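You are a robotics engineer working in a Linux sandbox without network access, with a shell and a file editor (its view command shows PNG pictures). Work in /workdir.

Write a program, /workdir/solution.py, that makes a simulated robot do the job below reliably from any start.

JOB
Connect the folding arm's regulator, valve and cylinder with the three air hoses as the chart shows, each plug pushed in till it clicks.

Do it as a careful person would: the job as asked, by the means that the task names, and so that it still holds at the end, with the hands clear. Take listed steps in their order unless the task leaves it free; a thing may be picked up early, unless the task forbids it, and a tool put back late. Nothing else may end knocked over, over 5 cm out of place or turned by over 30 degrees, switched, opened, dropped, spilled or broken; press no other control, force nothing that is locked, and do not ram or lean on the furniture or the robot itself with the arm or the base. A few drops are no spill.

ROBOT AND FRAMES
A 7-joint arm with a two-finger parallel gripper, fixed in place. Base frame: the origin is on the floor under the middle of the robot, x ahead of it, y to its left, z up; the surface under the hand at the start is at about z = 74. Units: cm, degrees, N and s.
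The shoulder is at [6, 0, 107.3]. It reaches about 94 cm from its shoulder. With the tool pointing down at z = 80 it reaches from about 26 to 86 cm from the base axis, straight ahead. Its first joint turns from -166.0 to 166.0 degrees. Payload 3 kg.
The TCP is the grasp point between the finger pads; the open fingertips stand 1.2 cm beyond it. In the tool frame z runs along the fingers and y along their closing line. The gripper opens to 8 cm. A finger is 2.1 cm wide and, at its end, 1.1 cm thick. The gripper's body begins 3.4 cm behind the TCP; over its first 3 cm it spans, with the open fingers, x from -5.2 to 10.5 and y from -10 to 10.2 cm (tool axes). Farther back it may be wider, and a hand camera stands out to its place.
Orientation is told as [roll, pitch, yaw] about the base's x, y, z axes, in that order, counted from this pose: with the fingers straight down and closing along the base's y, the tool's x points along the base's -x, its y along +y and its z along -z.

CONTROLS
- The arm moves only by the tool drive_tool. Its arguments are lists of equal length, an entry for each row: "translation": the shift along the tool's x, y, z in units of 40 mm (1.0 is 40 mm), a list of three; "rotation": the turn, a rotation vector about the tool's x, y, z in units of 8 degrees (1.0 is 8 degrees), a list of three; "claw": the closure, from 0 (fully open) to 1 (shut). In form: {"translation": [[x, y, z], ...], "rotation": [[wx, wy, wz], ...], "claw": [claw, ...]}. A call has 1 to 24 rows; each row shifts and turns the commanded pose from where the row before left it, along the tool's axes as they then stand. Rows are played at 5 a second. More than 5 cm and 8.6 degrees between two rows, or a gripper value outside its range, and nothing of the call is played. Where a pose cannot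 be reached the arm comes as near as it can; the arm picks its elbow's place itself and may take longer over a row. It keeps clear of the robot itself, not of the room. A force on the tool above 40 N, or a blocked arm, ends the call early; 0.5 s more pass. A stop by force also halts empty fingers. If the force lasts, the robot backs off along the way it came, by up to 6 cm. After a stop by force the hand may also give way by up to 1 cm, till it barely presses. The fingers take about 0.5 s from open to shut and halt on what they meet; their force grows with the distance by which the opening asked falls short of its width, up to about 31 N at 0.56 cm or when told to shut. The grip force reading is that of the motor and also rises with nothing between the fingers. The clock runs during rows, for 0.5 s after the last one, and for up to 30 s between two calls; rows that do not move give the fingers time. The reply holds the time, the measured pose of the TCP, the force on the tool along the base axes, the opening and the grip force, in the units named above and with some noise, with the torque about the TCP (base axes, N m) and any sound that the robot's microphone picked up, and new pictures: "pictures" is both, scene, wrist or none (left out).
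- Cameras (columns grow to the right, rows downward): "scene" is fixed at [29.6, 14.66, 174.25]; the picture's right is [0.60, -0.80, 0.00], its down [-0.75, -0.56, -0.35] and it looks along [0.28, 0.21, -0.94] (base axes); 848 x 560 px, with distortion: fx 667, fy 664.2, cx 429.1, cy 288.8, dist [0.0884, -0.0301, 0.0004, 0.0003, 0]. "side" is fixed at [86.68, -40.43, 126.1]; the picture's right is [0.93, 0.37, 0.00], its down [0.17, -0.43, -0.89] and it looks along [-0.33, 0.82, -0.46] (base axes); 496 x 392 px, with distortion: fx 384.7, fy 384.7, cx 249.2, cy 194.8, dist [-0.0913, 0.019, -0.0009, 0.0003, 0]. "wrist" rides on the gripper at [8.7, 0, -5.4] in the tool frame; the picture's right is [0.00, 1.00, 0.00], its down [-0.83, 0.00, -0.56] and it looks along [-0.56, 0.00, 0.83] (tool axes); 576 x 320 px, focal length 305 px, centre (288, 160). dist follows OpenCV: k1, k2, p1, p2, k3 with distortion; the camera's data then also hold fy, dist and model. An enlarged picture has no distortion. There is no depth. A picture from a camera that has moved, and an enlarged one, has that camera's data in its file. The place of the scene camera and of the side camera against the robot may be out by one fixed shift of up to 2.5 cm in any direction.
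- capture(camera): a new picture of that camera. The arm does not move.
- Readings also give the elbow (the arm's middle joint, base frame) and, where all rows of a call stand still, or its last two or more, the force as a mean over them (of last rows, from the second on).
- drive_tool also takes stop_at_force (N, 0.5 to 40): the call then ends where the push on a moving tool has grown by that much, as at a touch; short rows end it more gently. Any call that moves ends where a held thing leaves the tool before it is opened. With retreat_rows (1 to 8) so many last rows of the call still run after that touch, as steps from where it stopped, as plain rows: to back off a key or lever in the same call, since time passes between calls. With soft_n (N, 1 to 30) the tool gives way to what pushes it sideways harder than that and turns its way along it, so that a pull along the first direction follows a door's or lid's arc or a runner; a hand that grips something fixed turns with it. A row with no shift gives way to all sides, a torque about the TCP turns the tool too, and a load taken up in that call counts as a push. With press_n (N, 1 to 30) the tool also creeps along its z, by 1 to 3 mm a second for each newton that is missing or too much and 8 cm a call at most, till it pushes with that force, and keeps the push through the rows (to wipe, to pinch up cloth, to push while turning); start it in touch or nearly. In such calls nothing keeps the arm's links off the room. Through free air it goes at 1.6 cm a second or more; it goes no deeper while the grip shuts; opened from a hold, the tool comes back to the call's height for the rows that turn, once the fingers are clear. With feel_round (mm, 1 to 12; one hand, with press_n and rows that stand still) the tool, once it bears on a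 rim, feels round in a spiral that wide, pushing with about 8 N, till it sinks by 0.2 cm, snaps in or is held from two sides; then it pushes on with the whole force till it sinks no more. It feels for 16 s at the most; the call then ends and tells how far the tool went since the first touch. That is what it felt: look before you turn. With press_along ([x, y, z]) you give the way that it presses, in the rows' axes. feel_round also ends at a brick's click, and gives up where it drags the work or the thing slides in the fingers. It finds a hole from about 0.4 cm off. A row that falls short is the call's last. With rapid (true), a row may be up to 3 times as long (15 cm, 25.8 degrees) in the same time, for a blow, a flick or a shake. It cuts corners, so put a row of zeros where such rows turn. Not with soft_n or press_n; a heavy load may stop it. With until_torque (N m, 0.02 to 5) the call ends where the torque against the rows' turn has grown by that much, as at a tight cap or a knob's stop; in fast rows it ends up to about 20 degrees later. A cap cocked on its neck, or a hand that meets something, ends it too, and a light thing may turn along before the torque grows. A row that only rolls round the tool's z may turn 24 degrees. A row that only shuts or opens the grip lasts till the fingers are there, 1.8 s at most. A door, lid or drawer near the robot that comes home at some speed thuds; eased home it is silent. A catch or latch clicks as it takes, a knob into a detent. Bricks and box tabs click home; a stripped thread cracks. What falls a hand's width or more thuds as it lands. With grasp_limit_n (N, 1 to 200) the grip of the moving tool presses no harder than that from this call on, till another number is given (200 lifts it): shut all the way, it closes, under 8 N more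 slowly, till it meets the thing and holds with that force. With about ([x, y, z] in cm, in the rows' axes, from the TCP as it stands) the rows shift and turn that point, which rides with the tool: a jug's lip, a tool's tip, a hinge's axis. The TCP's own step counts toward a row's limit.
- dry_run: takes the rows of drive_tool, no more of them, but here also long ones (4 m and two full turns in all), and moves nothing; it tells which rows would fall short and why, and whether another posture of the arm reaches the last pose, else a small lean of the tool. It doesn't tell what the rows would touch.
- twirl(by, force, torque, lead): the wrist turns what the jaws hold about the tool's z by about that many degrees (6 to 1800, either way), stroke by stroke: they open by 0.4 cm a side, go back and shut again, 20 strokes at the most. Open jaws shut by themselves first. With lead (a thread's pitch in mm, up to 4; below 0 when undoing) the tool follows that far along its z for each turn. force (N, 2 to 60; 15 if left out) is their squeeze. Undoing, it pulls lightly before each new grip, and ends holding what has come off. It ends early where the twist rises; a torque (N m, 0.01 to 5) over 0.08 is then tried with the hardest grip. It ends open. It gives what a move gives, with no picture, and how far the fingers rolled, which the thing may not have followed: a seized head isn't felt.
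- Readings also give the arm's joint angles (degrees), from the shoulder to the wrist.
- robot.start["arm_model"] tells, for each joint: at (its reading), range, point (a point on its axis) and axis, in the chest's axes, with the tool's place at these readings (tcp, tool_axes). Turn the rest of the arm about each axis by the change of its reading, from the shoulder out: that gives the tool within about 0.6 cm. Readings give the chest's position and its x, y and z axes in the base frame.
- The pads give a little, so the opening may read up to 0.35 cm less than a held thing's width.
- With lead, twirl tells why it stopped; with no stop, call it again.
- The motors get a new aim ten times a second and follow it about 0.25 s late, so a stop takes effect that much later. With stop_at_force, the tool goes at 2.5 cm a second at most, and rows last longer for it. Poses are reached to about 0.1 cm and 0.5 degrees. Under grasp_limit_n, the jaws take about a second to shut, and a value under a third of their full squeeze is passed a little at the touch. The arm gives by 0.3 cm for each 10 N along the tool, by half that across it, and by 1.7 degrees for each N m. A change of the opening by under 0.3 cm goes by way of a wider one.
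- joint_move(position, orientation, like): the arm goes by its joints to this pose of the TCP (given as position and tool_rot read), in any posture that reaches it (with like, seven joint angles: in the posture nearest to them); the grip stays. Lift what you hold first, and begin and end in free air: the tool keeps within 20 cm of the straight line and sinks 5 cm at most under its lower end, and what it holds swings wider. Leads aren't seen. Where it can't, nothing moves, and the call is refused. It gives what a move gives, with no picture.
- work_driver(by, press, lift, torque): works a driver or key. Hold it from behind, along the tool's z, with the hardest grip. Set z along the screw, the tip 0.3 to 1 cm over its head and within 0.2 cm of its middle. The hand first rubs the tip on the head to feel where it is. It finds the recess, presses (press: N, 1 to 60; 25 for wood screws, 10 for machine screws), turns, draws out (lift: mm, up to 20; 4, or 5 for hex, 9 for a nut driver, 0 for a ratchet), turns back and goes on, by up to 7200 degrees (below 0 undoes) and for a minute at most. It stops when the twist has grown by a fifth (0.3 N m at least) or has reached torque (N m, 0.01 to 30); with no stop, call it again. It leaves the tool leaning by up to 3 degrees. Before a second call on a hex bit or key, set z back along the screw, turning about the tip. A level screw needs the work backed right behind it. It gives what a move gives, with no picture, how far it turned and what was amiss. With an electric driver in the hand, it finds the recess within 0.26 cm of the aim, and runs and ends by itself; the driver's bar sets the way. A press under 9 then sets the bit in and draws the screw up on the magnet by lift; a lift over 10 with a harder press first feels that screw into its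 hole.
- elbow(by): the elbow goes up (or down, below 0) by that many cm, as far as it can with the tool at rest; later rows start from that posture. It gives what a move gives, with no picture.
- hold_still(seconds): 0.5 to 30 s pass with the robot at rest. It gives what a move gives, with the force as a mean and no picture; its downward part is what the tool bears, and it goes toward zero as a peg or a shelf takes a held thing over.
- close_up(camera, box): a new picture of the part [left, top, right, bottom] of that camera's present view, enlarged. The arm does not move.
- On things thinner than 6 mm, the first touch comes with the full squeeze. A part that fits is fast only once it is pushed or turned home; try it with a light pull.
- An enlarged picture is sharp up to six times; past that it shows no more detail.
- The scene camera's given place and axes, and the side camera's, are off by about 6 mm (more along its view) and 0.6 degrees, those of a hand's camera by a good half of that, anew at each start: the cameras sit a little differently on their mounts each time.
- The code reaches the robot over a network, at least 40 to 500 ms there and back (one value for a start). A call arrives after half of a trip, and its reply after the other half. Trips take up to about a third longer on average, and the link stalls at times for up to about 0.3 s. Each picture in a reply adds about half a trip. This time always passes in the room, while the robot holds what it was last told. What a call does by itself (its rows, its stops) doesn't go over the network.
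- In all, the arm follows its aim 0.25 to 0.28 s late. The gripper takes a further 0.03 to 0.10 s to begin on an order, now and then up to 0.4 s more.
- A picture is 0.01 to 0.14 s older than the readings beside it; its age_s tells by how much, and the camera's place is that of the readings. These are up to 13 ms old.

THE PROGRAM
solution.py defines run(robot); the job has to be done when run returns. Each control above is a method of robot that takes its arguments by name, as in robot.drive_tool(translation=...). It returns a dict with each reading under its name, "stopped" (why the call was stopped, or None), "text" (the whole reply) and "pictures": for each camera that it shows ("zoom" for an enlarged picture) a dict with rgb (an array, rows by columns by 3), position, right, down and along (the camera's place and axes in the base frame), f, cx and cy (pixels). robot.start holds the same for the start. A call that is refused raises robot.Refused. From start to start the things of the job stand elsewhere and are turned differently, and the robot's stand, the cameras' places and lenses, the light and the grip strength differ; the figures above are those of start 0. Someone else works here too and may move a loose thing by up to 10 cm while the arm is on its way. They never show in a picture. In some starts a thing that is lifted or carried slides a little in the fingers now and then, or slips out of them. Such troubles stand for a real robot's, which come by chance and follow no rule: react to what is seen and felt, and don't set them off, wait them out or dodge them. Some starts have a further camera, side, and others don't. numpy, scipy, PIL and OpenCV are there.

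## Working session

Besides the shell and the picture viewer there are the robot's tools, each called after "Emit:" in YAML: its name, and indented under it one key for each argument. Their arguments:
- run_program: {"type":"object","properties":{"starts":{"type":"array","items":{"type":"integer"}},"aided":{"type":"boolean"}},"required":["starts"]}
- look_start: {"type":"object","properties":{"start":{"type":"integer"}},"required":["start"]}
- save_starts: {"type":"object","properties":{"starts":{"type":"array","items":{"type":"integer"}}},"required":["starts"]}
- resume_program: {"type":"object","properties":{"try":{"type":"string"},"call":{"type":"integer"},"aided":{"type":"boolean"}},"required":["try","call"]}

Start 0 reads:
time: 0.0
position: [24.3, 49.16, 103.9]
tool_rot: [0.0, 0.0, 0.0]
contact_force: [-0.1, -0.8, 0.0]
wrist_torque: [0.01, -0.01, 0.01]
finger_gap: 7.99
finger_force: 0.0
joint angles: [69.4, -1.9, 0.2, 125.8, 0.0, 56.1, 69.6]
elbow: [8.34, 6.86, 139.42]
chest position: [0.0, 0.01, 107.29]
chest axes: [[1.0, 0.0, 0.0], [0.0, 1.0, 0.0], [0.0, 0.0, 1.0]]
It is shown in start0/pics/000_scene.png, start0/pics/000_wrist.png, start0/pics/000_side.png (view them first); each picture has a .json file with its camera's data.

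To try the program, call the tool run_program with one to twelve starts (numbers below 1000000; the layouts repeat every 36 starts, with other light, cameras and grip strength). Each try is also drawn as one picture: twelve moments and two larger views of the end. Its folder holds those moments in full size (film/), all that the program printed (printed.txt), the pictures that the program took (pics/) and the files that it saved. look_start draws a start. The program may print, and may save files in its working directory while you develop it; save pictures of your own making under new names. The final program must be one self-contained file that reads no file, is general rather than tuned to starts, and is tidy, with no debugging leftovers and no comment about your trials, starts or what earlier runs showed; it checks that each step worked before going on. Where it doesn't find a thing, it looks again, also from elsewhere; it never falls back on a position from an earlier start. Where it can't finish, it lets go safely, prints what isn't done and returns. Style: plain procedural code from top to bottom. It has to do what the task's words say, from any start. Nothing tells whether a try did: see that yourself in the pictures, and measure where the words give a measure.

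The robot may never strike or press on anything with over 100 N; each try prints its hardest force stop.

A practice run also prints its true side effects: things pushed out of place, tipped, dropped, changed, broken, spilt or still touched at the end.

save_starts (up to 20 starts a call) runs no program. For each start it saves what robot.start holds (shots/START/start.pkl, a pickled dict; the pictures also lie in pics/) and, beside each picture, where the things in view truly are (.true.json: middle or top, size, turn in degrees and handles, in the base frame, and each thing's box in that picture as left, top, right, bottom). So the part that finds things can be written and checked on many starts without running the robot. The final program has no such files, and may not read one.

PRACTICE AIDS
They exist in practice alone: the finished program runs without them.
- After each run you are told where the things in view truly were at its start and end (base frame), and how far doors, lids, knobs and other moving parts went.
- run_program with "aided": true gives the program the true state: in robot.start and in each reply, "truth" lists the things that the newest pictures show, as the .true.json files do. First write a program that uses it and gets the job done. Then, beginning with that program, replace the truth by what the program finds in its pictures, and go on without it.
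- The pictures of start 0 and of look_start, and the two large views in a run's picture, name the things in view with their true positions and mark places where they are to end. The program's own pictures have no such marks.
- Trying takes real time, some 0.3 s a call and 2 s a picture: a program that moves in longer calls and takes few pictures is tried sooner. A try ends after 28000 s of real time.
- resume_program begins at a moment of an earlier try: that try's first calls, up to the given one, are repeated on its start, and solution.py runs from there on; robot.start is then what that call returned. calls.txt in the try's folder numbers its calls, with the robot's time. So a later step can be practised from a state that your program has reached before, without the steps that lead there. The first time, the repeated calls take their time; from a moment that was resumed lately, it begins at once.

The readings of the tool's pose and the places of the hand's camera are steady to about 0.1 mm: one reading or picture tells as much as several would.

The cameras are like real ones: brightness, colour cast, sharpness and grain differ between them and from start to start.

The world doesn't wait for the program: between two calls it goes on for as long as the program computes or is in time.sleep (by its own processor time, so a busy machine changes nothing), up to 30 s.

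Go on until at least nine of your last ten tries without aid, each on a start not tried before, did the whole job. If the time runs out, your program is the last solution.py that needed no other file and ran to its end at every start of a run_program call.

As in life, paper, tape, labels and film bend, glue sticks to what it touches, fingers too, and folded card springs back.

```bash
cd /workdir; ls -laR . | head -50; for f in start0/pics/*.json; do echo $f; cat $f; echo; done; nproc; free -g; python3 -c "import cv2, numpy, scipy; print(cv2.__version__, numpy.__version__, scipy.__version__)"
```

```text
.:
total 16
drwxr-xr-x  4 agent agent 4096 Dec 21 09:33 .
drwxr-xr-x 22 root  root  4096 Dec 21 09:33 ..
drwxr-xr-x  2 agent agent 4096 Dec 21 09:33 pics
drwxr-xr-x  3 agent agent 4096 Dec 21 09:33 start0

./pics:
total 8
drwxr-xr-x 2 agent agent 4096 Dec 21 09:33 .
drwxr-xr-x 4 agent agent 4096 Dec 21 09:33 ..

./start0:
total 12
drwxr-xr-x 3 agent agent 4096 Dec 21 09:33 .
drwxr-xr-x 4 agent agent 4096 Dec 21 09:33 ..
drwxr-xr-x 2 agent agent 4096 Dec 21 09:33 pics

./start0/pics:
total 1068
drwxr-xr-x 2 agent agent   4096 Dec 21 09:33 .
drwxr-xr-x 3 agent agent   4096 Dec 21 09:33 ..
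-rw-r--r-- 1 agent agent    271 Jan  1  1970 000_scene.json
-rw-r--r-- 1 agent agent 579938 Jan  1  1970 000_scene.png
-rw-r--r-- 1 agent agent    273 Jan  1  1970 000_side.json
-rw-r--r-- 1 agent agent 264567 Jan  1  1970 000_side.png
-rw-r--r-- 1 agent agent    193 Jan  1  1970 000_wrist.json
-rw-r--r-- 1 agent agent 225241 Jan  1  1970 000_wrist.png
start0/pics/000_scene.json
{"position": [29.6, 14.66, 174.25], "right": [0.5974, -0.802, 0.0], "down": [-0.7523, -0.5604, -0.3464], "along": [0.2778, 0.2069, -0.9381], "f": 667.0, "cx": 429.1, "cy": 288.8, "fy": 664.2, "dist": [0.0884, -0.0301, 0.0004, 0.0003, 0], "model": "radial", "age_s": 0.05}
start0/pics/000_side.json
{"position": [86.68, -40.43, 126.1], "right": [0.9271, 0.3747, 0.0], "down": [0.1736, -0.4294, -0.8863], "along": [-0.3321, 0.8217, -0.4631], "f": 384.7, "cx": 249.2, "cy": 194.8, "fy": 384.7, "dist": [-0.0913, 0.019, -0.0009, 0.0003, 0], "model": "radial", "age_s": 0.031}
start0/pics/000_wrist.json
{"position": [15.65, 49.09, 109.2], "right": [-0.0004, 1.0, -0.002], "down": [0.8268, 0.0014, 0.5624], "along": [0.5624, -0.0014, -0.8268], "f": 304.9, "cx": 288.0, "cy": 160.0, "age_s": 0.031}
2
               total        used        free      shared  buff/cache   available
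Mem:               3           0           3           0           0           3
Swap:              0           0           0
4.12.0 2.3.5 1.16.1
```

View /workdir/start0/pics/000_scene.png

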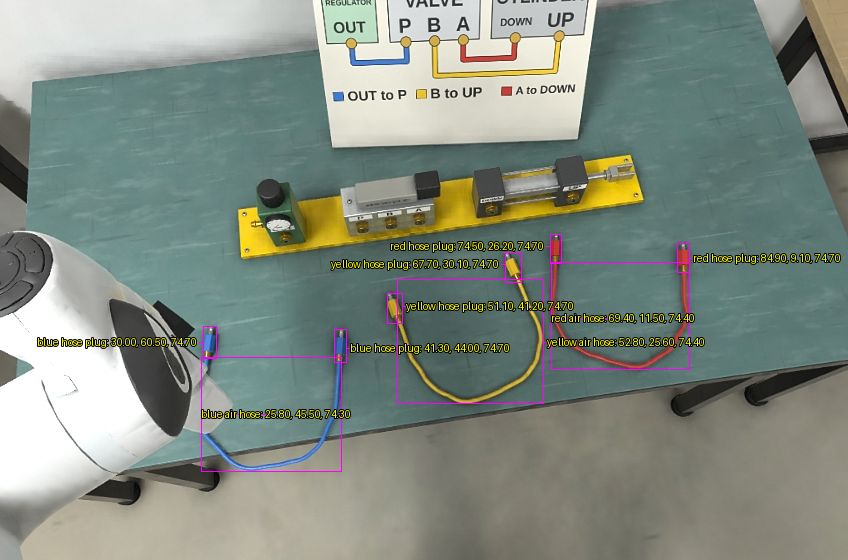

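View /workdir/start0/pics/000_wrist.png

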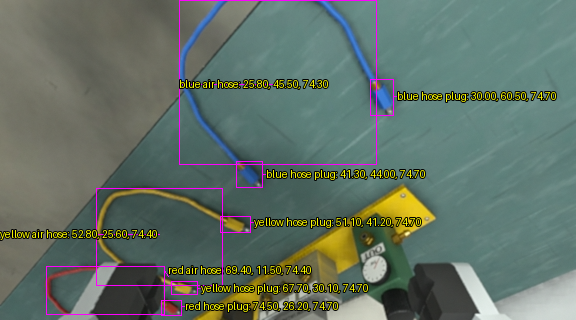

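View /workdir/start0/pics/000_side.png

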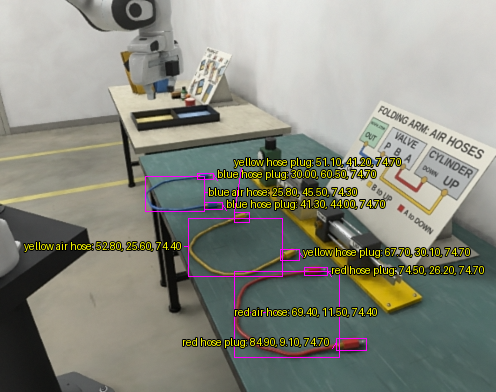

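Emit:
save_starts:
  starts: [0,1,2,3,4,5,6,7,8,9,10,11,12,13,14,15,16,17,18,19]

```text
shots/0: start.pkl, pics/000_scene.true.json, pics/000_wrist.true.json, pics/000_side.true.json
shots/1: start.pkl, pics/000_scene.true.json, pics/000_wrist.true.json, pics/000_side.true.json
shots/2: start.pkl, pics/000_scene.true.json, pics/000_wrist.true.json, pics/000_side.true.json
shots/3: start.pkl, pics/000_scene.true.json, pics/000_wrist.true.json, pics/000_side.true.json
shots/4: start.pkl, pics/000_scene.true.json, pics/000_wrist.true.json, pics/000_side.true.json
shots/5: start.pkl, pics/000_scene.true.json, pics/000_wrist.true.json, pics/000_side.true.json
shots/6: start.pkl, pics/000_scene.true.json, pics/000_wrist.true.json, pics/000_side.true.json
shots/7: start.pkl, pics/000_scene.true.json, pics/000_wrist.true.json, pics/000_side.true.json
shots/8: start.pkl, pics/000_scene.true.json, pics/000_wrist.true.json, pics/000_side.true.json
shots/9: start.pkl, pics/000_scene.true.json, pics/000_wrist.true.json, pics/000_side.true.json
shots/10: start.pkl, pics/000_scene.true.json, pics/000_wrist.true.json, pics/000_side.true.json
shots/11: start.pkl, pics/000_scene.true.json, pics/000_wrist.true.json, pics/000_side.true.json
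shots/12: start.pkl, pics/000_scene.true.json, pics/000_wrist.true.json, pics/000_side.true.json
shots/13: start.pkl, pics/000_scene.true.json, pics/000_wrist.true.json, pics/000_side.true.json
shots/14: start.pkl, pics/000_scene.true.json, pics/000_wrist.true.json, pics/000_side.true.json
shots/15: start.pkl, pics/000_scene.true.json, pics/000_wrist.true.json, pics/000_side.true.json
shots/16: start.pkl, pics/000_scene.true.json, pics/000_wrist.true.json, pics/000_side.true.json
shots/17: start.pkl, pics/000_scene.true.json, pics/000_wrist.true.json, pics/000_side.true.json
shots/18: start.pkl, pics/000_scene.true.json, pics/000_wrist.true.json, pics/000_side.true.json
shots/19: start.pkl, pics/000_scene.true.json, pics/000_wrist.true.json, pics/000_side.true.json
```

```bash
cd /workdir; ls -R shots/0 shots/1; cat shots/0/pics/000_scene.true.json; echo; python3 -c "
import pickle,numpy as np
d=pickle.load(open('shots/0/start.pkl','rb'))
for k,v in d.items():
    if k=='pictures':
        for c,p in v.items():
            print(c,{a:(b if a!='rgb' else b.shape) for a,b in p.items()})
    else: print(k,':',v)
"; pip list 2>/dev/null; which gcc g++ cc; fc-list | head
```

```text
shots/0:
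pics
start.pkl

shots/0/pics:
000_scene.json
000_scene.png
000_scene.true.json
000_side.json
000_side.png
000_side.true.json
000_wrist.json
000_wrist.png
000_wrist.true.json

shots/1:
pics
start.pkl

shots/1/pics:
000_scene.json
000_scene.png
000_scene.true.json
000_side.json
000_side.png
000_side.true.json
000_wrist.json
000_wrist.png
000_wrist.true.json
{"time_s": 0.0, "things": [{"name": "blue air hose", "centre": [25.8, 45.5, 74.3], "corners": [[19.3, 51.1, 74.3], [27.3, 37.2, 74.3], [39.4, 42.7, 74.7], [28.1, 59.2, 74.7]], "top_z": 74.7, "box": [201, 357, 341, 471]}, {"name": "blue hose plug", "centre": [30.0, 60.5, 74.7], "size": [1.7, 1.5, 5.0], "yaw": -55.0, "tilt": 90, "foot_top_z": [74.0, 75.5], "box": [203, 326, 216, 358]}, {"name": "blue hose plug", "centre": [41.3, 44.0, 74.7], "size": [1.7, 1.5, 5.0], "yaw": -55.0, "tilt": 90, "foot_top_z": [74.0, 75.5], "box": [334, 329, 346, 362]}, {"name": "red air hose", "centre": [69.4, 11.5, 74.4], "corners": [[62.5, 16.2, 74.3], [70.5, 3.3, 74.3], [82.9, 7.9, 74.7], [72.5, 25.0, 74.7]], "top_z": 74.7, "box": [551, 262, 689, 369]}, {"name": "red hose plug", "centre": [74.5, 26.2, 74.7], "size": [1.7, 1.5, 5.0], "yaw": -59.0, "tilt": 90, "foot_top_z": [74.0, 75.5], "box": [550, 234, 561, 263]}, {"name": "red hose plug", "centre": [84.9, 9.1, 74.7], "size": [1.7, 1.5, 5.0], "yaw": -59.0, "tilt": 90, "foot_top_z": [74.0, 75.5], "box": [677, 243, 689, 272]}, {"name": "yellow air hose", "centre": [52.8, 25.6, 74.4], "corners": [[49.8, 39.2, 74.7], [45.1, 24.9, 74.3], [57.2, 18.5, 74.3], [66.5, 28.1, 74.7]], "top_z": 74.7, "box": [397, 279, 543, 403]}, {"name": "yellow hose plug", "centre": [51.1, 41.2, 74.7], "size": [1.7, 1.5, 5.0], "yaw": -34.0, "tilt": 90, "foot_top_z": [74.0, 75.5], "box": [387, 293, 402, 323]}, {"name":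 "yellow hose plug", "centre": [67.7, 30.1, 74.7], "size": [1.7, 1.5, 5.0], "yaw": -34.0, "tilt": 90, "foot_top_z": [74.0, 75.5], "box": [505, 252, 521, 282]}]}
stopped : None
text : time: 0.0
position: [24.3, 49.16, 103.9]
tool_rot: [0.0, 0.0, 0.0]
contact_force: [-0.1, -0.8, 0.0]
wrist_torque: [0.01, -0.01, 0.01]
finger_gap: 7.99
finger_force: 0.0
joint angles: [69.4, -1.9, 0.2, 125.8, 0.0, 56.1, 69.6]
elbow: [8.34, 6.86, 139.42]
chest position: [0.0, 0.01, 107.29]
chest axes: [[1.0, 0.0, 0.0], [0.0, 1.0, 0.0], [0.0, 0.0, 1.0]]
time : 0.0
position : [24.3, 49.16, 103.9]
tool_rot : [0.0, 0.0, 0.0]
contact_force : [-0.1, -0.8, 0.0]
wrist_torque : [0.01, -0.01, 0.01]
finger_gap : 7.99
finger_force : 0.0
joint angles : [69.4, -1.9, 0.2, 125.8, 0.0, 56.1, 69.6]
elbow : [8.34, 6.86, 139.42]
chest position : [0.0, 0.01, 107.29]
chest axes : [[1.0, 0.0, 0.0], [0.0, 1.0, 0.0], [0.0, 0.0, 1.0]]
scene {'position': array([ 29.6 ,  14.66, 174.25]), 'right': array([ 0.5974, -0.802 ,  0.    ]), 'down': array([-0.7523, -0.5604, -0.3464]), 'along': array([ 0.2778,  0.2069, -0.9381]), 'f': 667.0, 'cx': 429.1, 'cy': 288.8, 'fy': 664.2, 'dist': array([ 0.0884, -0.0301,  0.0004,  0.0003,  0.    ]), 'model': 'radial', 'age_s': 0.05, 'rgb': (560, 848, 3)}
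wrist {'position': array([ 15.65,  49.09, 109.2 ]), 'right': array([-4.e-04,  1.e+00, -2.e-03]), 'down': array([0.8268, 0.0014, 0.5624]), 'along': array([ 0.5624, -0.0014, -0.8268]), 'f': 304.9, 'cx': 288.0, 'cy': 160.0, 'age_s': 0.031, 'rgb': (320, 576, 3)}
side {'position': array([ 86.68, -40.43, 126.1 ]), 'right': array([0.9271, 0.3747, 0.    ]), 'down': array([ 0.1736, -0.4294, -0.8863]), 'along': array([-0.3321,  0.8217, -0.4631]), 'f': 384.7, 'cx': 249.2, 'cy': 194.8, 'fy': 384.7, 'dist': array([-0.0913,  0.019 , -0.0009,  0.0003,  0.    ]), 'model': 'radial', 'age_s': 0.031, 'rgb': (392, 496, 3)}
arm_model : {'at': [69.36, -1.93, 0.2, 125.83, 0.01, 56.11, 69.56], 'range': [[-164.0, 164.0], [-99.0, 99.0], [-164.0, 164.0], [6.0, 174.0], [-164.0, 164.0], [-33.0, 179.0], [-209.0, 119.0]], 'point': [[6.0, 0.0, 0.0], [6.0, 0.0, 0.0], [5.62, -1.0, 31.58], [8.5, 6.73, 31.86], [21.24, 40.91, 17.29], [21.24, 40.91, 17.29], [24.31, 49.15, 6.59]], 'axis': [[0.0, 0.0, 1.0], [-0.9358, 0.3524, 0.0], [-0.0119, -0.0316, 0.9994], [-0.9371, 0.3492, -0.0001], [0.2899, 0.7778, -0.5578], [-0.9371, 0.3492, 0.0], [0.0, -0.0002, -1.0]], 'slides': [False, False, False, False, False, False, False], 'tcp': [24.31, 49.15, -3.41], 'tool_axes': [[-1.0, -0.0001, 0.0], [-0.0001, 1.0, -0.0002], [0.0, -0.0002, -1.0]]}which: no gcc in (/usr/local/sbin:/usr/local/bin:/usr/sbin:/usr/bin:/sbin:/bin)
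which: no g++ in (/usr/local/sbin:/usr/local/bin:/usr/sbin:/usr/bin:/sbin:/bin)
which: no cc in (/usr/local/sbin:/usr/local/bin:/usr/sbin:/usr/bin:/sbin:/bin)
bash: fc-list: command not found
```

```bash
cd /workdir; mkdir -p v; cat > mont.py <<'E'
import pickle,numpy as np,cv2,sys
def mont(ims,nc,scale=1.0):
    h=max(i.shape[0] for i in ims); w=max(i.shape[1] for i in ims)
    nr=(len(ims)+nc-1)//nc
    M=np.zeros((nr*h,nc*w,3),np.uint8)
    for k,i in enumerate(ims):
        M[k//nc*h:k//nc*h+i.shape[0],k%nc*w:k%nc*w+i.shape[1]]=i
    if scale!=1: M=cv2.resize(M,None,fx=scale,fy=scale,interpolation=cv2.INTER_AREA)
    return M
if __name__=='__main__':
    cam=sys.argv[1]; out=sys.argv[2]; nc=int(sys.argv[3]); sc=float(sys.argv[4])
    ims=[]
    for s in sys.argv[5:]:
        d=pickle.load(open(f'shots/{s}/start.pkl','rb'))
        if cam not in d['pictures']: continue
        im=d['pictures'][cam]['rgb'][:,:,::-1].copy()
        cv2.putText(im,s,(10,40),0,1.2,(0,0,255),3)
        ims.append(im)
    cv2.imwrite(out,mont(ims,nc,sc))
E
python3 mont.py scene v/a.png 2 1 1 2 3 4 5 6; python3 mont.py scene v/b.png 3 0.7 7 8 9 10 11 12 13 14 15 16 17 18
python3 -c "
import pickle,numpy as np
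for s in range(20):
    d=pickle.load(open(f'shots/{s}/start.pkl','rb'))
    print(s,d['position'],d['tool_rot'],d['chest position'] if 'chest position' in d else '', {c:(p['rgb'].shape[:2],np.round(p['position'],1).tolist(),p['f']) for c,p in d['pictures'].items()})
"
```

```text
0 [24.3, 49.16, 103.9] [0.0, 0.0, 0.0] [0.0, 0.01, 107.29] {'scene': ((560, 848), [29.6, 14.7, 174.2], 667.0), 'wrist': ((320, 576), [15.6, 49.1, 109.2], 304.9), 'side': ((392, 496), [86.7, -40.4, 126.1], 384.7)}
1 [35.23, 43.49, 105.36] [0.0, 0.0, 0.0] [-0.01, 0.01, 107.3] {'scene': ((560, 848), [-24.5, 48.0, 110.9], 762.9), 'wrist': ((320, 576), [26.6, 43.5, 110.7], 304.9), 'side': ((392, 496), [86.1, -55.7, 111.0], 441.8)}
2 [53.9, -2.66, 111.34] [0.0, 0.0, 0.0] [0.01, -0.0, 107.31] {'scene': ((560, 848), [35.4, 28.6, 177.5], 468.2), 'wrist': ((320, 576), [45.3, -2.7, 116.7], 304.9), 'side': ((392, 496), [-47.3, 61.6, 137.1], 480.8)}
3 [8.58, 39.79, 113.73] [0.0, 0.0, 0.0] [-0.02, 0.0, 107.31] {'scene': ((560, 848), [-33.6, 48.2, 118.5], 762.9), 'wrist': ((320, 576), [-0.1, 39.7, 119.1], 304.9), 'side': ((392, 496), [57.7, -56.2, 118.5], 430.4)}
4 [15.75, 42.86, 109.42] [0.0, 0.0, 0.0] [0.0, -0.01, 107.3] {'scene': ((560, 848), [-43.2, 41.1, 107.1], 762.9), 'wrist': ((320, 576), [7.0, 42.9, 114.7], 304.9), 'side': ((392, 496), [104.4, -27.8, 107.1], 416.3)}
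5 [45.01, 20.35, 104.42] [0.0, 0.0, 0.0] [0.01, -0.01, 107.3] {'scene': ((560, 848), [44.4, 13.5, 182.9], 660.4), 'wrist': ((320, 576), [36.3, 20.3, 109.7], 304.9), 'side': ((392, 496), [-24.5, 75.2, 126.6], 430.4)}
6 [44.69, 23.86, 114.4] [0.0, 0.0, 0.0] [-0.01, 0.01, 107.28] {'scene': ((560, 848), [43.5, 25.4, 176.5], 762.9), 'wrist': ((320, 576), [36.0, 23.9, 119.7], 304.9), 'side': ((392, 496), [-9.2, 87.8, 114.5], 407.1)}
7 [49.28, -2.38, 110.05] [0.0, 0.0, 0.0] [-0.01, -0.01, 107.31] {'scene': ((560, 848), [44.4, 3.8, 176.8], 762.5), 'wrist': ((320, 576), [40.6, -2.3, 115.4], 304.9), 'side': ((392, 496), [90.7, -38.1, 125.9], 400.4)}
8 [39.38, 13.18, 107.06] [0.0, 0.0, 0.0] [-0.01, 0.02, 107.32] {'scene': ((560, 848), [40.7, 12.3, 176.2], 630.8), 'wrist': ((320, 576), [30.7, 13.2, 112.4], 304.9), 'side': ((392, 496), [-17.1, 52.8, 128.3], 406.6)}
9 [40.23, 8.17, 113.54] [0.0, 0.0, 0.0] [-0.0, -0.03, 107.31] {'scene': ((560, 848), [46.3, 42.5, 182.3], 647.5), 'wrist': ((320, 576), [31.6, 8.1, 118.8], 304.9), 'side': ((392, 496), [-15.0, 85.4, 123.1], 389.7)}
10 [47.24, 11.06, 103.44] [0.0, 0.0, 0.0] [0.0, -0.01, 107.31] {'scene': ((560, 848), [-25.5, 26.1, 121.2], 748.2), 'wrist': ((320, 576), [38.5, 11.0, 108.7], 304.9), 'side': ((392, 496), [118.5, -38.3, 121.0], 391.5)}
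11 [54.32, -1.77, 112.96] [0.0, 0.0, 0.0] [-0.0, 0.01, 107.3] {'scene': ((560, 848), [22.5, 26.6, 177.5], 515.9), 'wrist': ((320, 576), [45.7, -1.7, 118.3], 304.9), 'side': ((392, 496), [107.5, -31.4, 122.3], 390.9)}
12 [30.89, -33.23, 104.88] [0.0, 0.0, 0.0] [0.02, 0.0, 107.28] {'scene': ((560, 848), [12.1, -83.2, 110.1], 747.4), 'wrist': ((320, 576), [22.2, -33.2, 110.2], 304.9), 'side': ((392, 496), [-32.0, -142.2, 124.6], 480.8)}
13 [27.56, 39.66, 112.73] [0.0, 0.0, 0.0] [-0.01, -0.01, 107.3] {'scene': ((560, 848), [-33.1, 50.0, 122.6], 762.9), 'wrist': ((320, 576), [18.9, 39.6, 118.0], 304.9), 'side': ((392, 496), [102.3, -41.5, 118.3], 412.9)}
14 [40.64, 4.42, 112.24] [0.0, 0.0, 0.0] [-0.01, -0.01, 107.29] {'scene': ((560, 848), [23.2, 29.3, 177.8], 545.0), 'wrist': ((320, 576), [32.0, 4.4, 117.6], 304.9), 'side': ((392, 496), [-26.4, 40.5, 125.5], 429.7)}
15 [40.5, 27.49, 107.17] [0.0, 0.0, 0.0] [-0.01, 0.01, 107.32] {'scene': ((560, 848), [49.3, 24.7, 176.2], 761.7), 'wrist': ((320, 576), [31.9, 27.5, 112.5], 304.9), 'side': ((392, 496), [90.2, -22.5, 127.7], 403.2)}
16 [36.2, 32.3, 105.7] [0.0, 0.0, 0.0] [0.0, -0.0, 107.3] {'scene': ((560, 848), [65.0, -50.0, 110.2], 722.5), 'wrist': ((320, 576), [27.5, 32.3, 111.0], 304.9), 'side': ((392, 496), [77.4, -120.8, 132.6], 480.8)}
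17 [46.94, 29.97, 104.59] [0.0, 0.0, 0.0] [0.0, 0.02, 107.31] {'scene': ((560, 848), [108.1, -33.0, 110.5], 688.7), 'wrist': ((320, 576), [38.3, 30.0, 109.9], 304.9), 'side': ((392, 496), [-29.6, 39.7, 111.0], 463.3)}
18 [37.63, -1.7, 109.29] [0.0, 0.0, 0.0] [-0.0, -0.0, 107.3] {'scene': ((560, 848), [33.0, 23.2, 184.7], 651.7), 'wrist': ((320, 576), [28.9, -1.7, 114.6], 304.9), 'side': ((392, 496), [-29.7, 75.4, 123.8], 421.4)}
19 [44.87, -13.61, 109.39] [0.0, 0.0, 0.0] [0.0, 0.02, 107.28] {'scene': ((560, 848), [49.5, -7.2, 177.8], 648.1), 'wrist': ((320, 576), [36.2, -13.6, 114.7], 304.9), 'side': ((392, 496), [105.5, -49.1, 112.3], 365.7)}
```

View /workdir/v/a.png

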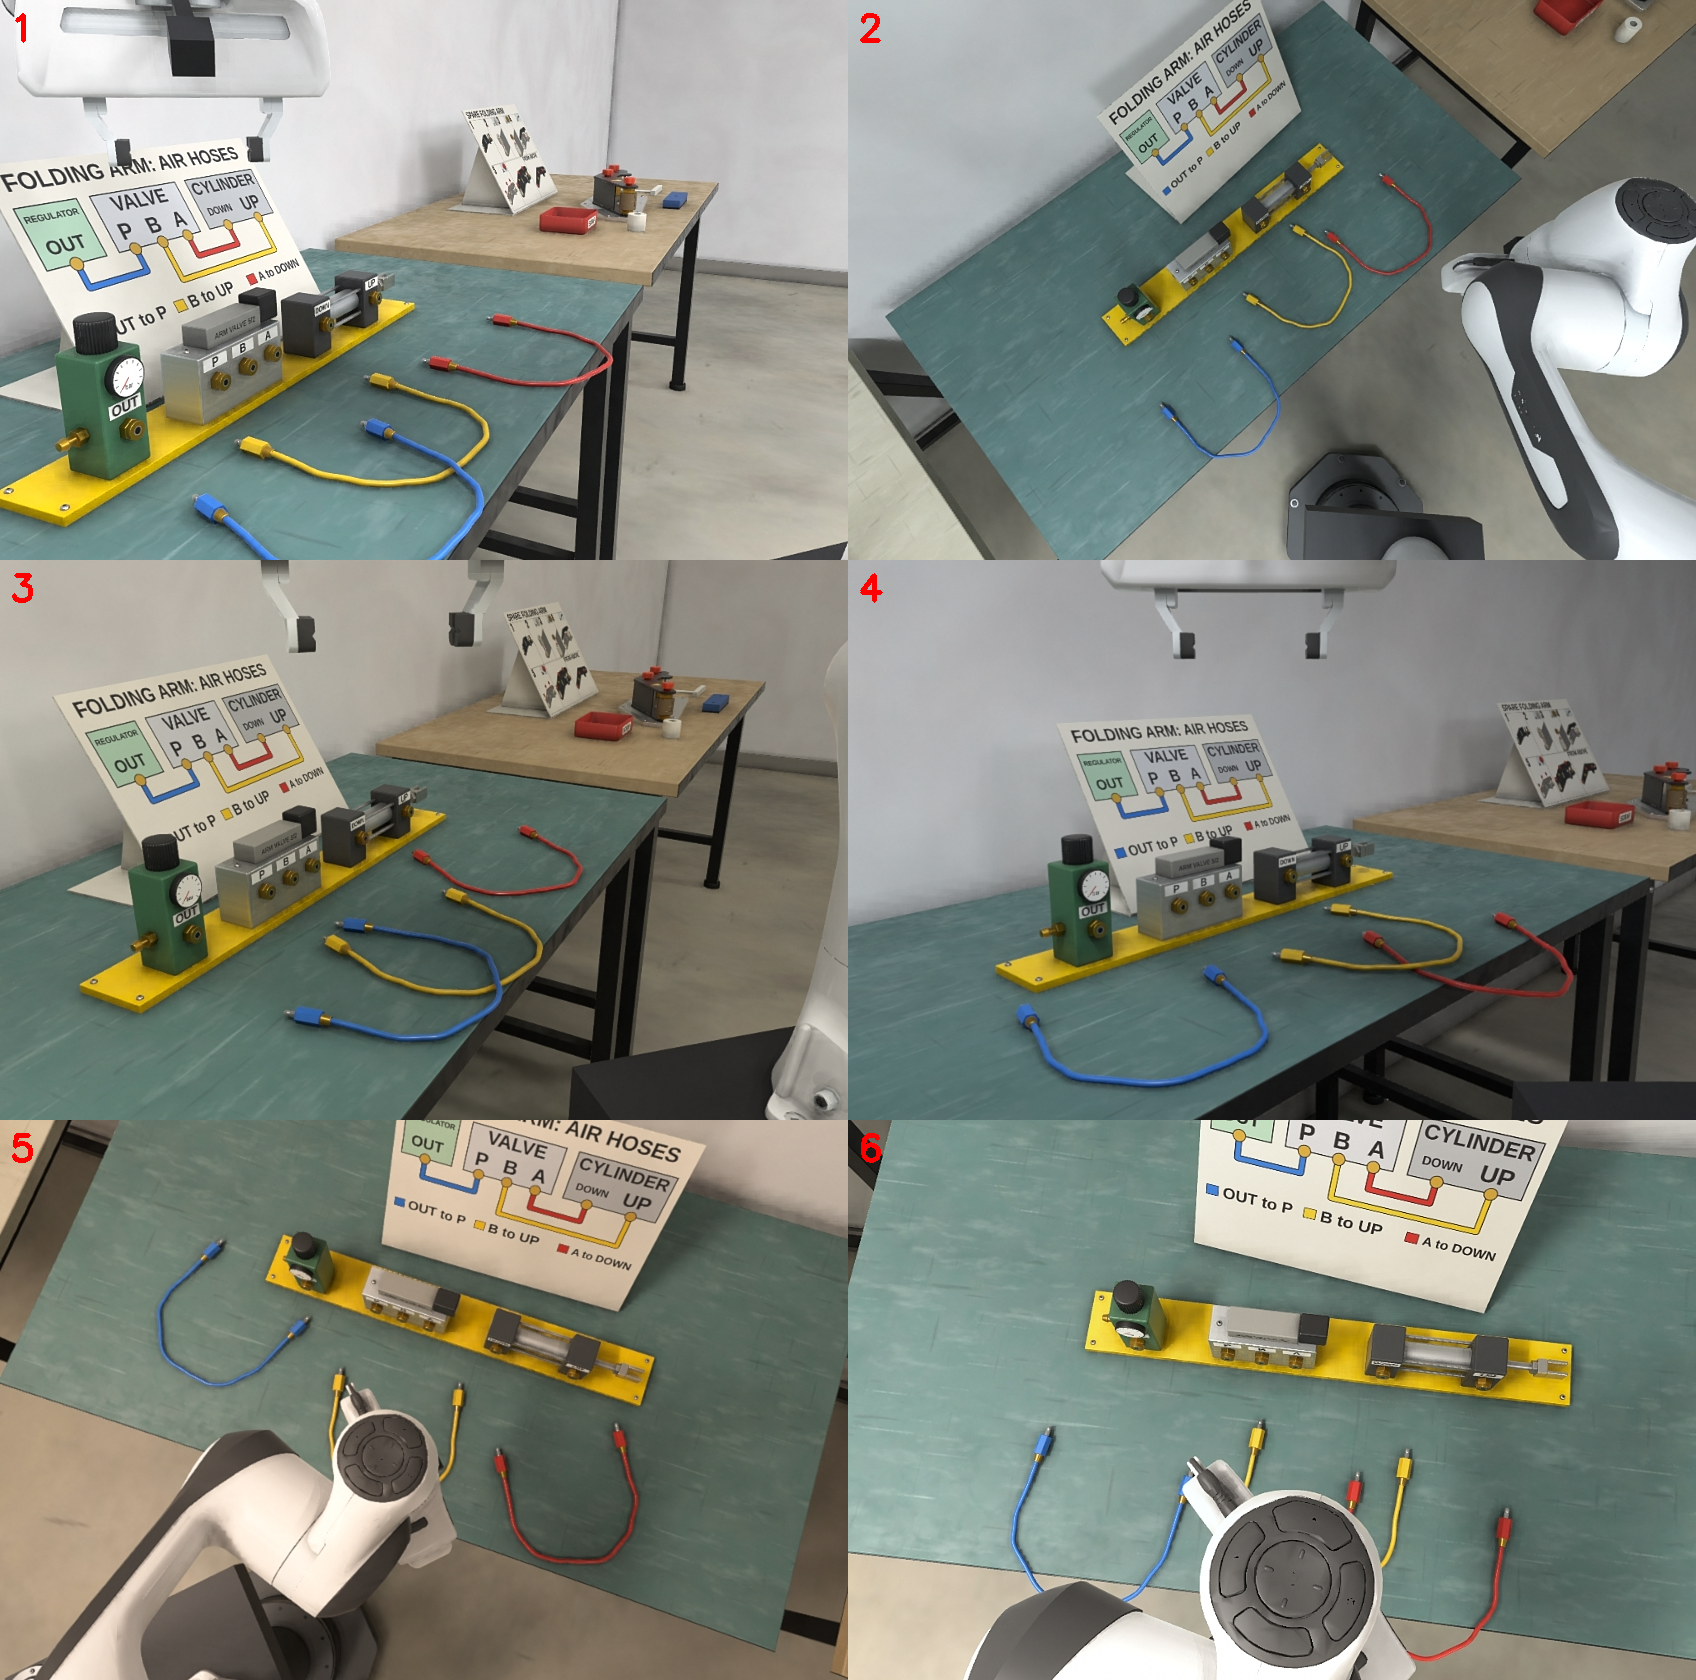

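View /workdir/v/b.png

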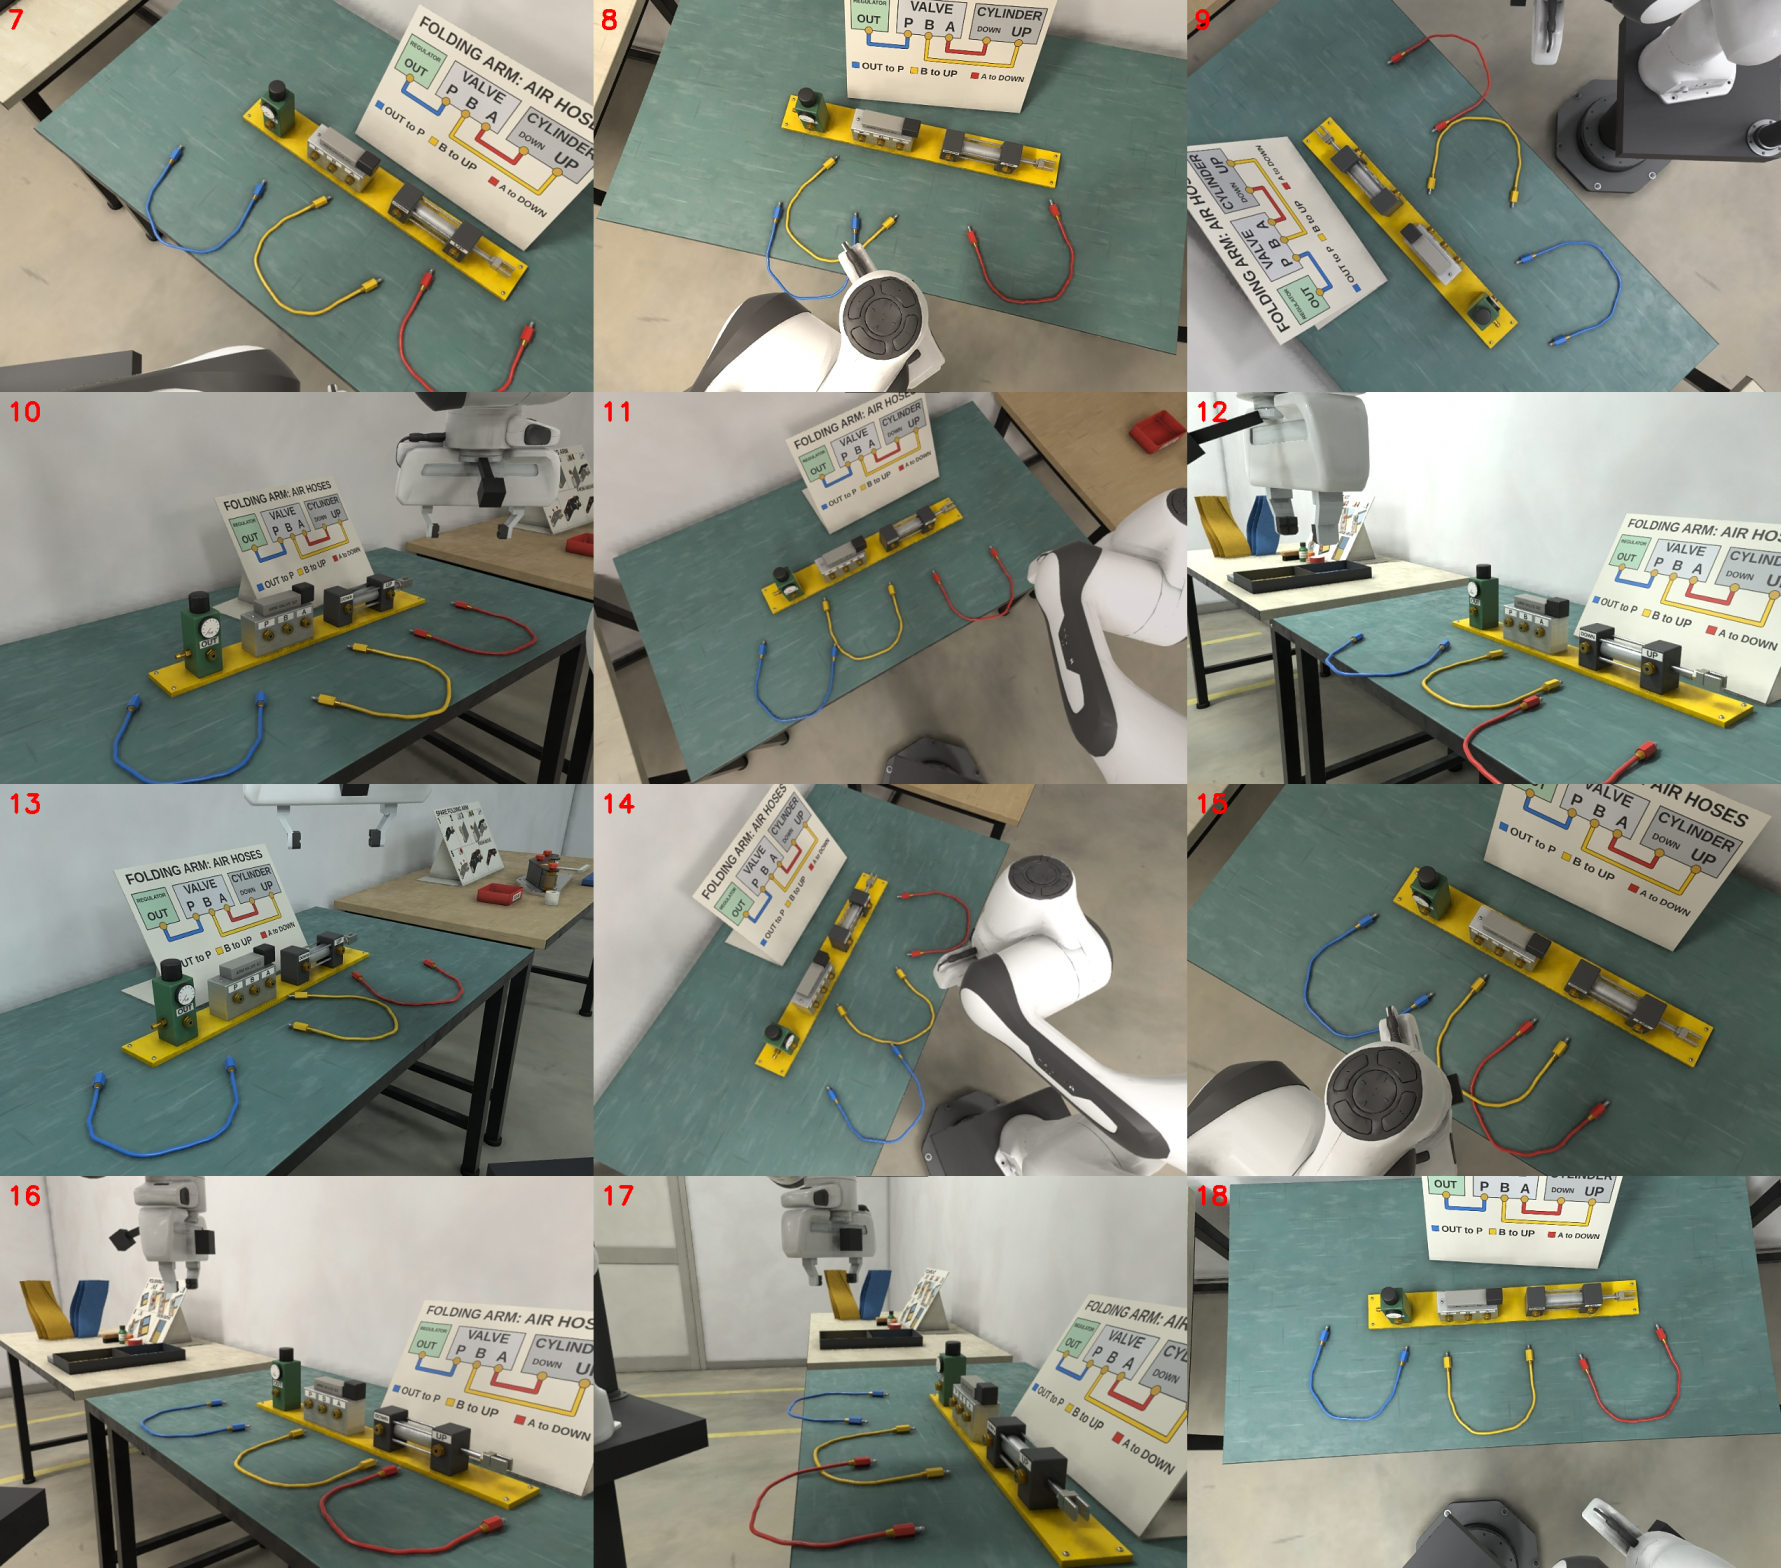

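Emit:
save_starts:
  starts: [20,21,22,23,24,25]

```text
shots/20: start.pkl, pics/000_scene.true.json, pics/000_wrist.true.json, pics/000_side.true.json
shots/21: start.pkl, pics/000_scene.true.json, pics/000_wrist.true.json, pics/000_side.true.json
shots/22: start.pkl, pics/000_scene.true.json, pics/000_wrist.true.json, pics/000_side.true.json
shots/23: start.pkl, pics/000_scene.true.json, pics/000_wrist.true.json, pics/000_side.true.json
shots/24: start.pkl, pics/000_scene.true.json, pics/000_wrist.true.json, pics/000_side.true.json
shots/25: start.pkl, pics/000_scene.true.json, pics/000_wrist.true.json, pics/000_side.true.json
```

```bash
cd /workdir; python3 -c "
import json,pickle,numpy as np
for s in range(26):
    names=set()
    T={}
    for c in ['scene','wrist','side']:
        try: d=json.load(open(f'shots/{s}/pics/000_{c}.true.json'))
        except: continue
        for t in d['things']:
            T[(t['name'],tuple(t['centre']))]=t
    d=pickle.load(open(f'shots/{s}/start.pkl','rb'))
    print(s,d['position'],d['joint angles'], [ (k[0][:1],k[1],t.get('yaw'),t.get('tilt')) for k,t in sorted(T.items()) if 'plug' in k[0]], set(k[0] for k in T if 'hose' not in k[0]))
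"; python3 -m pip list 2>/dev/null | head -40; python3 --version
```

```text
0 [24.3, 49.16, 103.9] [69.4, -1.9, 0.2, 125.8, 0.0, 56.1, 69.6] [('b', (30.0, 60.5, 74.7), -55.0, 90), ('b', (41.3, 44.0, 74.7), -55.0, 90), ('r', (74.5, 26.2, 74.7), -59.0, 90), ('r', (84.9, 9.1, 74.7), -59.0, 90), ('y', (51.1, 41.2, 74.7), -34.0, 90), ('y', (67.7, 30.1, 74.7), -34.0, 90)] set()
1 [35.23, 43.49, 105.36] [55.9, -2.9, 0.2, 124.7, 0.0, 58.2, 56.1] [('b', (37.4, 44.3, 74.7), -64.0, 90), ('b', (46.3, 26.8, 74.8), -64.0, 87), ('r', (61.3, 14.2, 74.7), -49.0, 90), ('r', (74.6, -0.8, 74.7), -49.0, 90), ('y', (46.9, 39.3, 74.7), -52.0, 90), ('y', (58.4, 22.9, 74.7), -54.0, 90)] set()
2 [53.9, -2.66, 111.34] [-2.1, -13.4, -1.0, 127.1, -0.3, 66.3, -3.0] [('b', (33.5, 51.6, 74.7), -42.0, 90), ('b', (48.4, 38.3, 74.7), -42.0, 90), ('r', (75.3, 18.0, 74.7), -40.0, 90), ('r', (90.7, 5.2, 74.7), -40.0, 90), ('y', (59.2, 35.8, 74.7), -29.0, 90), ('y', (76.6, 26.0, 74.7), -29.0, 90)] set()
3 [8.58, 39.79, 113.73] [72.7, -29.4, 11.6, 137.4, 6.0, 71.5, 81.0] [('b', (29.9, 43.3, 74.7), -34.0, 90), ('b', (47.5, 35.3, 74.7), -30.0, 90), ('r', (66.2, 21.4, 74.7), -75.0, 90), ('r', (71.5, 2.1, 74.7), -75.0, 90), ('y', (43.4, 38.1, 74.7), -63.0, 90), ('y', (51.8, 20.8, 74.7), -60.0, 90)] set()
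4 [15.75, 42.86, 109.42] [76.1, -19.7, 1.0, 136.1, 0.4, 63.6, 76.9] [('b', (29.3, 64.8, 74.7), -61.0, 90), ('b', (38.9, 47.3, 74.7), -61.0, 90), ('r', (50.1, 27.9, 74.7), -69.0, 90), ('r', (57.0, 9.1, 74.8), -70.0, 92), ('y', (44.3, 38.4, 74.7), -22.0, 90), ('y', (62.7, 30.6, 74.7), -23.0, 90)] set()
5 [45.01, 20.35, 104.42] [26.9, -16.7, 0.6, 141.0, 0.2, 55.7, 27.4] [('b', (34.1, 71.2, 74.7), -68.0, 90), ('b', (41.5, 52.6, 74.7), -68.0, 90), ('r', (61.6, 17.4, 74.7), -14.0, 90), ('r', (81.0, 12.5, 74.7), -14.0, 90), ('y', (43.5, 41.1, 74.7), -33.0, 90), ('y', (60.3, 30.2, 74.7), -33.0, 90)] set()
6 [44.69, 23.86, 114.4] [30.4, -18.8, 1.2, 127.9, 0.4, 70.9, 31.4] [('b', (31.5, 58.4, 74.7), -54.0, 90), ('b', (43.2, 42.2, 74.7), -54.0, 90), ('r', (60.2, 28.1, 74.8), -50.0, 89), ('r', (72.4, 12.5, 74.7), -51.0, 90), ('y', (54.4, 41.6, 74.7), -50.0, 90), ('y', (67.4, 26.4, 74.7), -50.0, 90)] set()
7 [49.28, -2.38, 110.05] [-1.5, -21.1, -1.5, 136.5, -0.6, 64.7, -2.7] [('b', (25.0, 61.7, 74.7), -31.0, 90), ('b', (42.1, 51.3, 74.7), -31.0, 90), ('r', (72.9, 28.4, 74.7), -37.0, 90), ('r', (89.0, 16.5, 74.7), -37.0, 90), ('y', (54.6, 47.2, 74.7), -68.0, 90), ('y', (62.0, 28.6, 74.7), -68.0, 90)] set()
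8 [39.38, 13.18, 107.06] [29.5, -34.2, -7.4, 151.3, -4.6, 62.7, 25.5] [('b', (29.1, 44.8, 74.8), -41.0, 90), ('b', (42.9, 33.2, 74.9), -32.0, 86), ('r', (63.9, 16.4, 74.7), -14.0, 90), ('r', (83.4, 11.7, 74.7), -14.0, 90), ('y', (45.3, 48.8, 74.7), -78.0, 90), ('y', (49.6, 29.2, 74.7), -79.0, 90)] set()
9 [40.23, 8.17, 113.54] [10.6, -37.6, 2.3, 144.3, 1.5, 73.3, 12.0] [('b', (30.3, 66.1, 74.7), -66.0, 90), ('b', (38.5, 47.8, 74.7), -66.0, 90), ('r', (60.2, 16.9, 74.8), -55.0, 90), ('r', (71.6, 0.5, 74.8), -55.0, 90), ('y', (41.8, 33.4, 74.7), -7.0, 90), ('y', (61.7, 31.0, 74.7), -7.0, 90)] set()
10 [47.24, 11.06, 103.44] [14.8, -18.3, 0.1, 144.0, 0.1, 54.2, 15.0] [('b', (43.9, 60.3, 74.7), -81.0, 90), ('b', (46.8, 40.6, 74.7), -81.0, 90), ('r', (74.4, 12.1, 74.7), -34.0, 90), ('r', (91.1, 1.0, 74.7), -34.0, 90), ('y', (47.3, 30.0, 74.7), -16.0, 90), ('y', (66.5, 24.6, 74.7), -16.0, 90)] set()
11 [54.32, -1.77, 112.96] [-1.2, -13.2, -0.8, 124.5, -0.2, 68.7, -1.9] [('b', (33.0, 64.9, 74.7), -77.0, 90), ('b', (37.4, 45.4, 74.7), -77.0, 90), ('r', (67.5, 22.7, 74.7), -50.0, 90), ('r', (80.4, 7.4, 74.7), -50.0, 90), ('y', (49.9, 52.2, 74.7), -60.0, 90), ('y', (60.0, 34.9, 74.7), -60.0, 90)] set()
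12 [30.89, -33.23, 104.88] [-51.9, -21.5, -1.2, 144.7, -0.5, 56.8, -52.7] [('b', (60.1, 19.8, 74.7), -55.0, 90), ('b', (71.5, 3.3, 74.7), -55.0, 90), ('r', (66.0, -28.1, 74.7), -88.0, 90), ('r', (67.7, -47.5, 74.7), -85.0, 90), ('y', (73.4, -25.4, 74.7), -90.0, 90), ('y', (76.0, -8.0, 74.7), -100.0, 90)] set()
13 [27.56, 39.66, 112.73] [85.4, -20.3, -21.4, 130.3, -7.8, 69.0, 68.0] [('b', (39.8, 73.5, 74.7), -84.0, 90), ('b', (41.9, 53.6, 74.7), -84.0, 90), ('r', (76.0, 25.5, 74.7), -76.0, 90), ('r', (81.8, 6.9, 74.7), -73.0, 90), ('y', (53.3, 40.9, 74.7), -31.0, 90), ('y', (66.9, 39.4, 74.7), -4.0, 90)] set()
14 [40.64, 4.42, 112.24] [5.7, -38.0, 1.3, 146.4, 0.9, 71.5, 6.5] [('b', (34.6, 41.5, 74.7), -77.0, 90), ('b', (39.2, 22.1, 74.7), -76.0, 90), ('r', (64.0, 6.5, 74.7), -13.0, 90), ('r', (83.5, 2.0, 74.7), -13.0, 90), ('y', (55.2, 32.3, 74.7), -77.0, 90), ('y', (59.7, 12.8, 74.7), -77.0, 90)] set()
15 [40.5, 27.49, 107.17] [38.5, -18.3, 0.0, 138.2, 0.0, 60.1, 38.6] [('b', (33.9, 66.8, 74.7), -69.0, 90), ('b', (40.9, 48.1, 74.7), -69.0, 90), ('r', (59.0, 37.9, 74.7), -65.0, 90), ('r', (67.4, 19.8, 74.7), -65.0, 90), ('y', (52.3, 48.4, 74.7), -53.0, 90), ('y', (64.1, 32.4, 74.7), -53.0, 90)] set()
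16 [36.2, 32.3, 105.7] [60.6, -17.7, -13.1, 139.4, -4.6, 57.9, 50.6] [('b', (30.0, 69.1, 74.7), -61.0, 90), ('b', (39.9, 51.7, 74.7), -60.0, 90), ('r', (70.3, 32.6, 74.7), -51.0, 90), ('r', (83.0, 17.2, 74.7), -51.0, 90), ('y', (52.6, 49.3, 74.7), -45.0, 90), ('y', (66.8, 35.1, 74.7), -45.0, 90)] set()
17 [46.94, 29.97, 104.59] [36.2, -5.2, 0.0, 128.6, 0.0, 56.6, 36.2] [('b', (36.3, 55.9, 74.7), -66.0, 90), ('b', (44.6, 37.7, 74.7), -66.0, 90), ('r', (58.6, 22.8, 74.8), -35.0, 86), ('r', (75.9, 10.4, 74.7), -41.0, 90), ('y', (55.3, 39.5, 74.7), -40.0, 90), ('y', (70.6, 26.5, 74.7), -40.0, 90)] set()
18 [37.63, -1.7, 109.29] [9.8, -44.7, -11.2, 154.4, -8.3, 70.0, 4.6] [('b', (28.0, 72.9, 74.7), -63.0, 90), ('b', (37.2, 55.1, 74.7), -63.0, 90), ('r', (64.7, 21.3, 74.7), -27.0, 90), ('r', (82.6, 12.4, 74.7), -27.0, 90), ('y', (43.0, 46.2, 74.7), -43.0, 90), ('y', (57.6, 32.5, 74.7), -43.0, 90)] set()
19 [44.87, -13.61, 109.39] [-17.9, -24.8, -1.3, 140.7, -0.6, 64.1, -18.8] [('b', (38.0, 55.4, 74.7), -74.0, 90), ('b', (43.4, 36.1, 74.7), -74.0, 90), ('r', (71.1, 10.6, 74.7), -20.0, 90), ('r', (89.9, 3.8, 74.7), -20.0, 90), ('y', (54.5, 40.9, 74.7), -60.0, 90), ('y', (64.5, 23.5, 74.7), -60.0, 90)] set()
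20 [17.55, 48.24, 114.34] [76.0, -11.4, 0.5, 120.7, 0.1, 70.7, 76.5] [('b', (50.1, 52.6, 74.7), -82.0, 90), ('b', (52.9, 32.7, 74.7), -82.0, 90), ('r', (63.9, 24.5, 74.8), -49.0, 91), ('r', (77.0, 9.5, 74.7), -49.0, 90), ('y', (54.4, 44.6, 74.7), -41.0, 90), ('y', (69.6, 31.6, 74.7), -40.0, 90)] set()
21 [45.36, 24.97, 109.35] [31.0, -15.0, 1.4, 131.7, 0.4, 63.3, 32.1] [('b', (24.8, 50.6, 74.7), -27.0, 90), ('b', (42.6, 41.5, 74.7), -27.0, 90), ('r', (61.5, 14.6, 74.7), -42.0, 90), ('r', (75.8, 6.9, 74.7), -27.0, 90), ('y', (44.1, 33.5, 74.7), -29.0, 90), ('y', (61.4, 23.7, 74.7), -32.0, 90)] set()
22 [47.37, -4.91, 105.55] [-5.1, -21.7, -1.6, 143.9, -0.7, 57.8, -6.2] [('b', (31.8, 59.3, 74.7), -77.0, 90), ('b', (36.4, 39.8, 74.7), -77.0, 90), ('r', (67.3, 13.3, 74.7), -69.0, 90), ('r', (74.4, -5.4, 74.7), -69.0, 90), ('y', (53.7, 34.0, 74.7), -71.0, 90), ('y', (60.1, 15.0, 74.7), -71.0, 90)] set()
23 [9.08, 50.81, 105.87] [75.4, -5.8, 10.8, 127.2, 1.3, 58.6, 85.6] [('b', (23.6, 55.9, 74.7), -29.0, 90), ('b', (41.0, 46.1, 74.7), -29.0, 90), ('r', (61.3, 15.7, 74.7), -44.0, 90), ('r', (75.6, 1.7, 74.7), -44.0, 90), ('y', (44.9, 40.2, 74.7), -61.0, 90), ('y', (54.5, 22.6, 74.7), -61.0, 90)] set()
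24 [7.63, 47.81, 110.06] [63.9, -14.3, 22.5, 128.7, 6.0, 64.7, 83.3] [('b', (30.8, 58.5, 74.7), -48.0, 90), ('b', (44.4, 44.5, 74.7), -48.0, 90), ('r', (67.4, 34.1, 74.7), -52.0, 90), ('r', (79.6, 18.2, 74.7), -52.0, 90), ('y', (46.9, 52.6, 74.7), -76.0, 90), ('y', (51.7, 33.2, 74.7), -76.0, 90)] set()
25 [40.48, 38.69, 105.94] [47.8, -4.3, 0.5, 125.4, 0.0, 58.9, 48.2] [('b', (31.5, 54.8, 74.7), -71.0, 90), ('b', (37.8, 36.6, 74.7), -68.0, 90), ('r', (65.3, 17.7, 74.7), -43.0, 90), ('r', (80.0, 4.0, 74.7), -43.0, 90), ('y', (44.5, 41.1, 74.7), -40.0, 90), ('y', (59.9, 29.0, 74.7), -38.0, 90)] set()
Python 3.13.15
```

```bash
cd /workdir; python3 mont.py scene v/b.png 3 0.7 19 20 21 22 23 24 25; python3 mont.py wrist v/a.png 4 0.8 $(seq 0 23)
```

```text
(no output)
```

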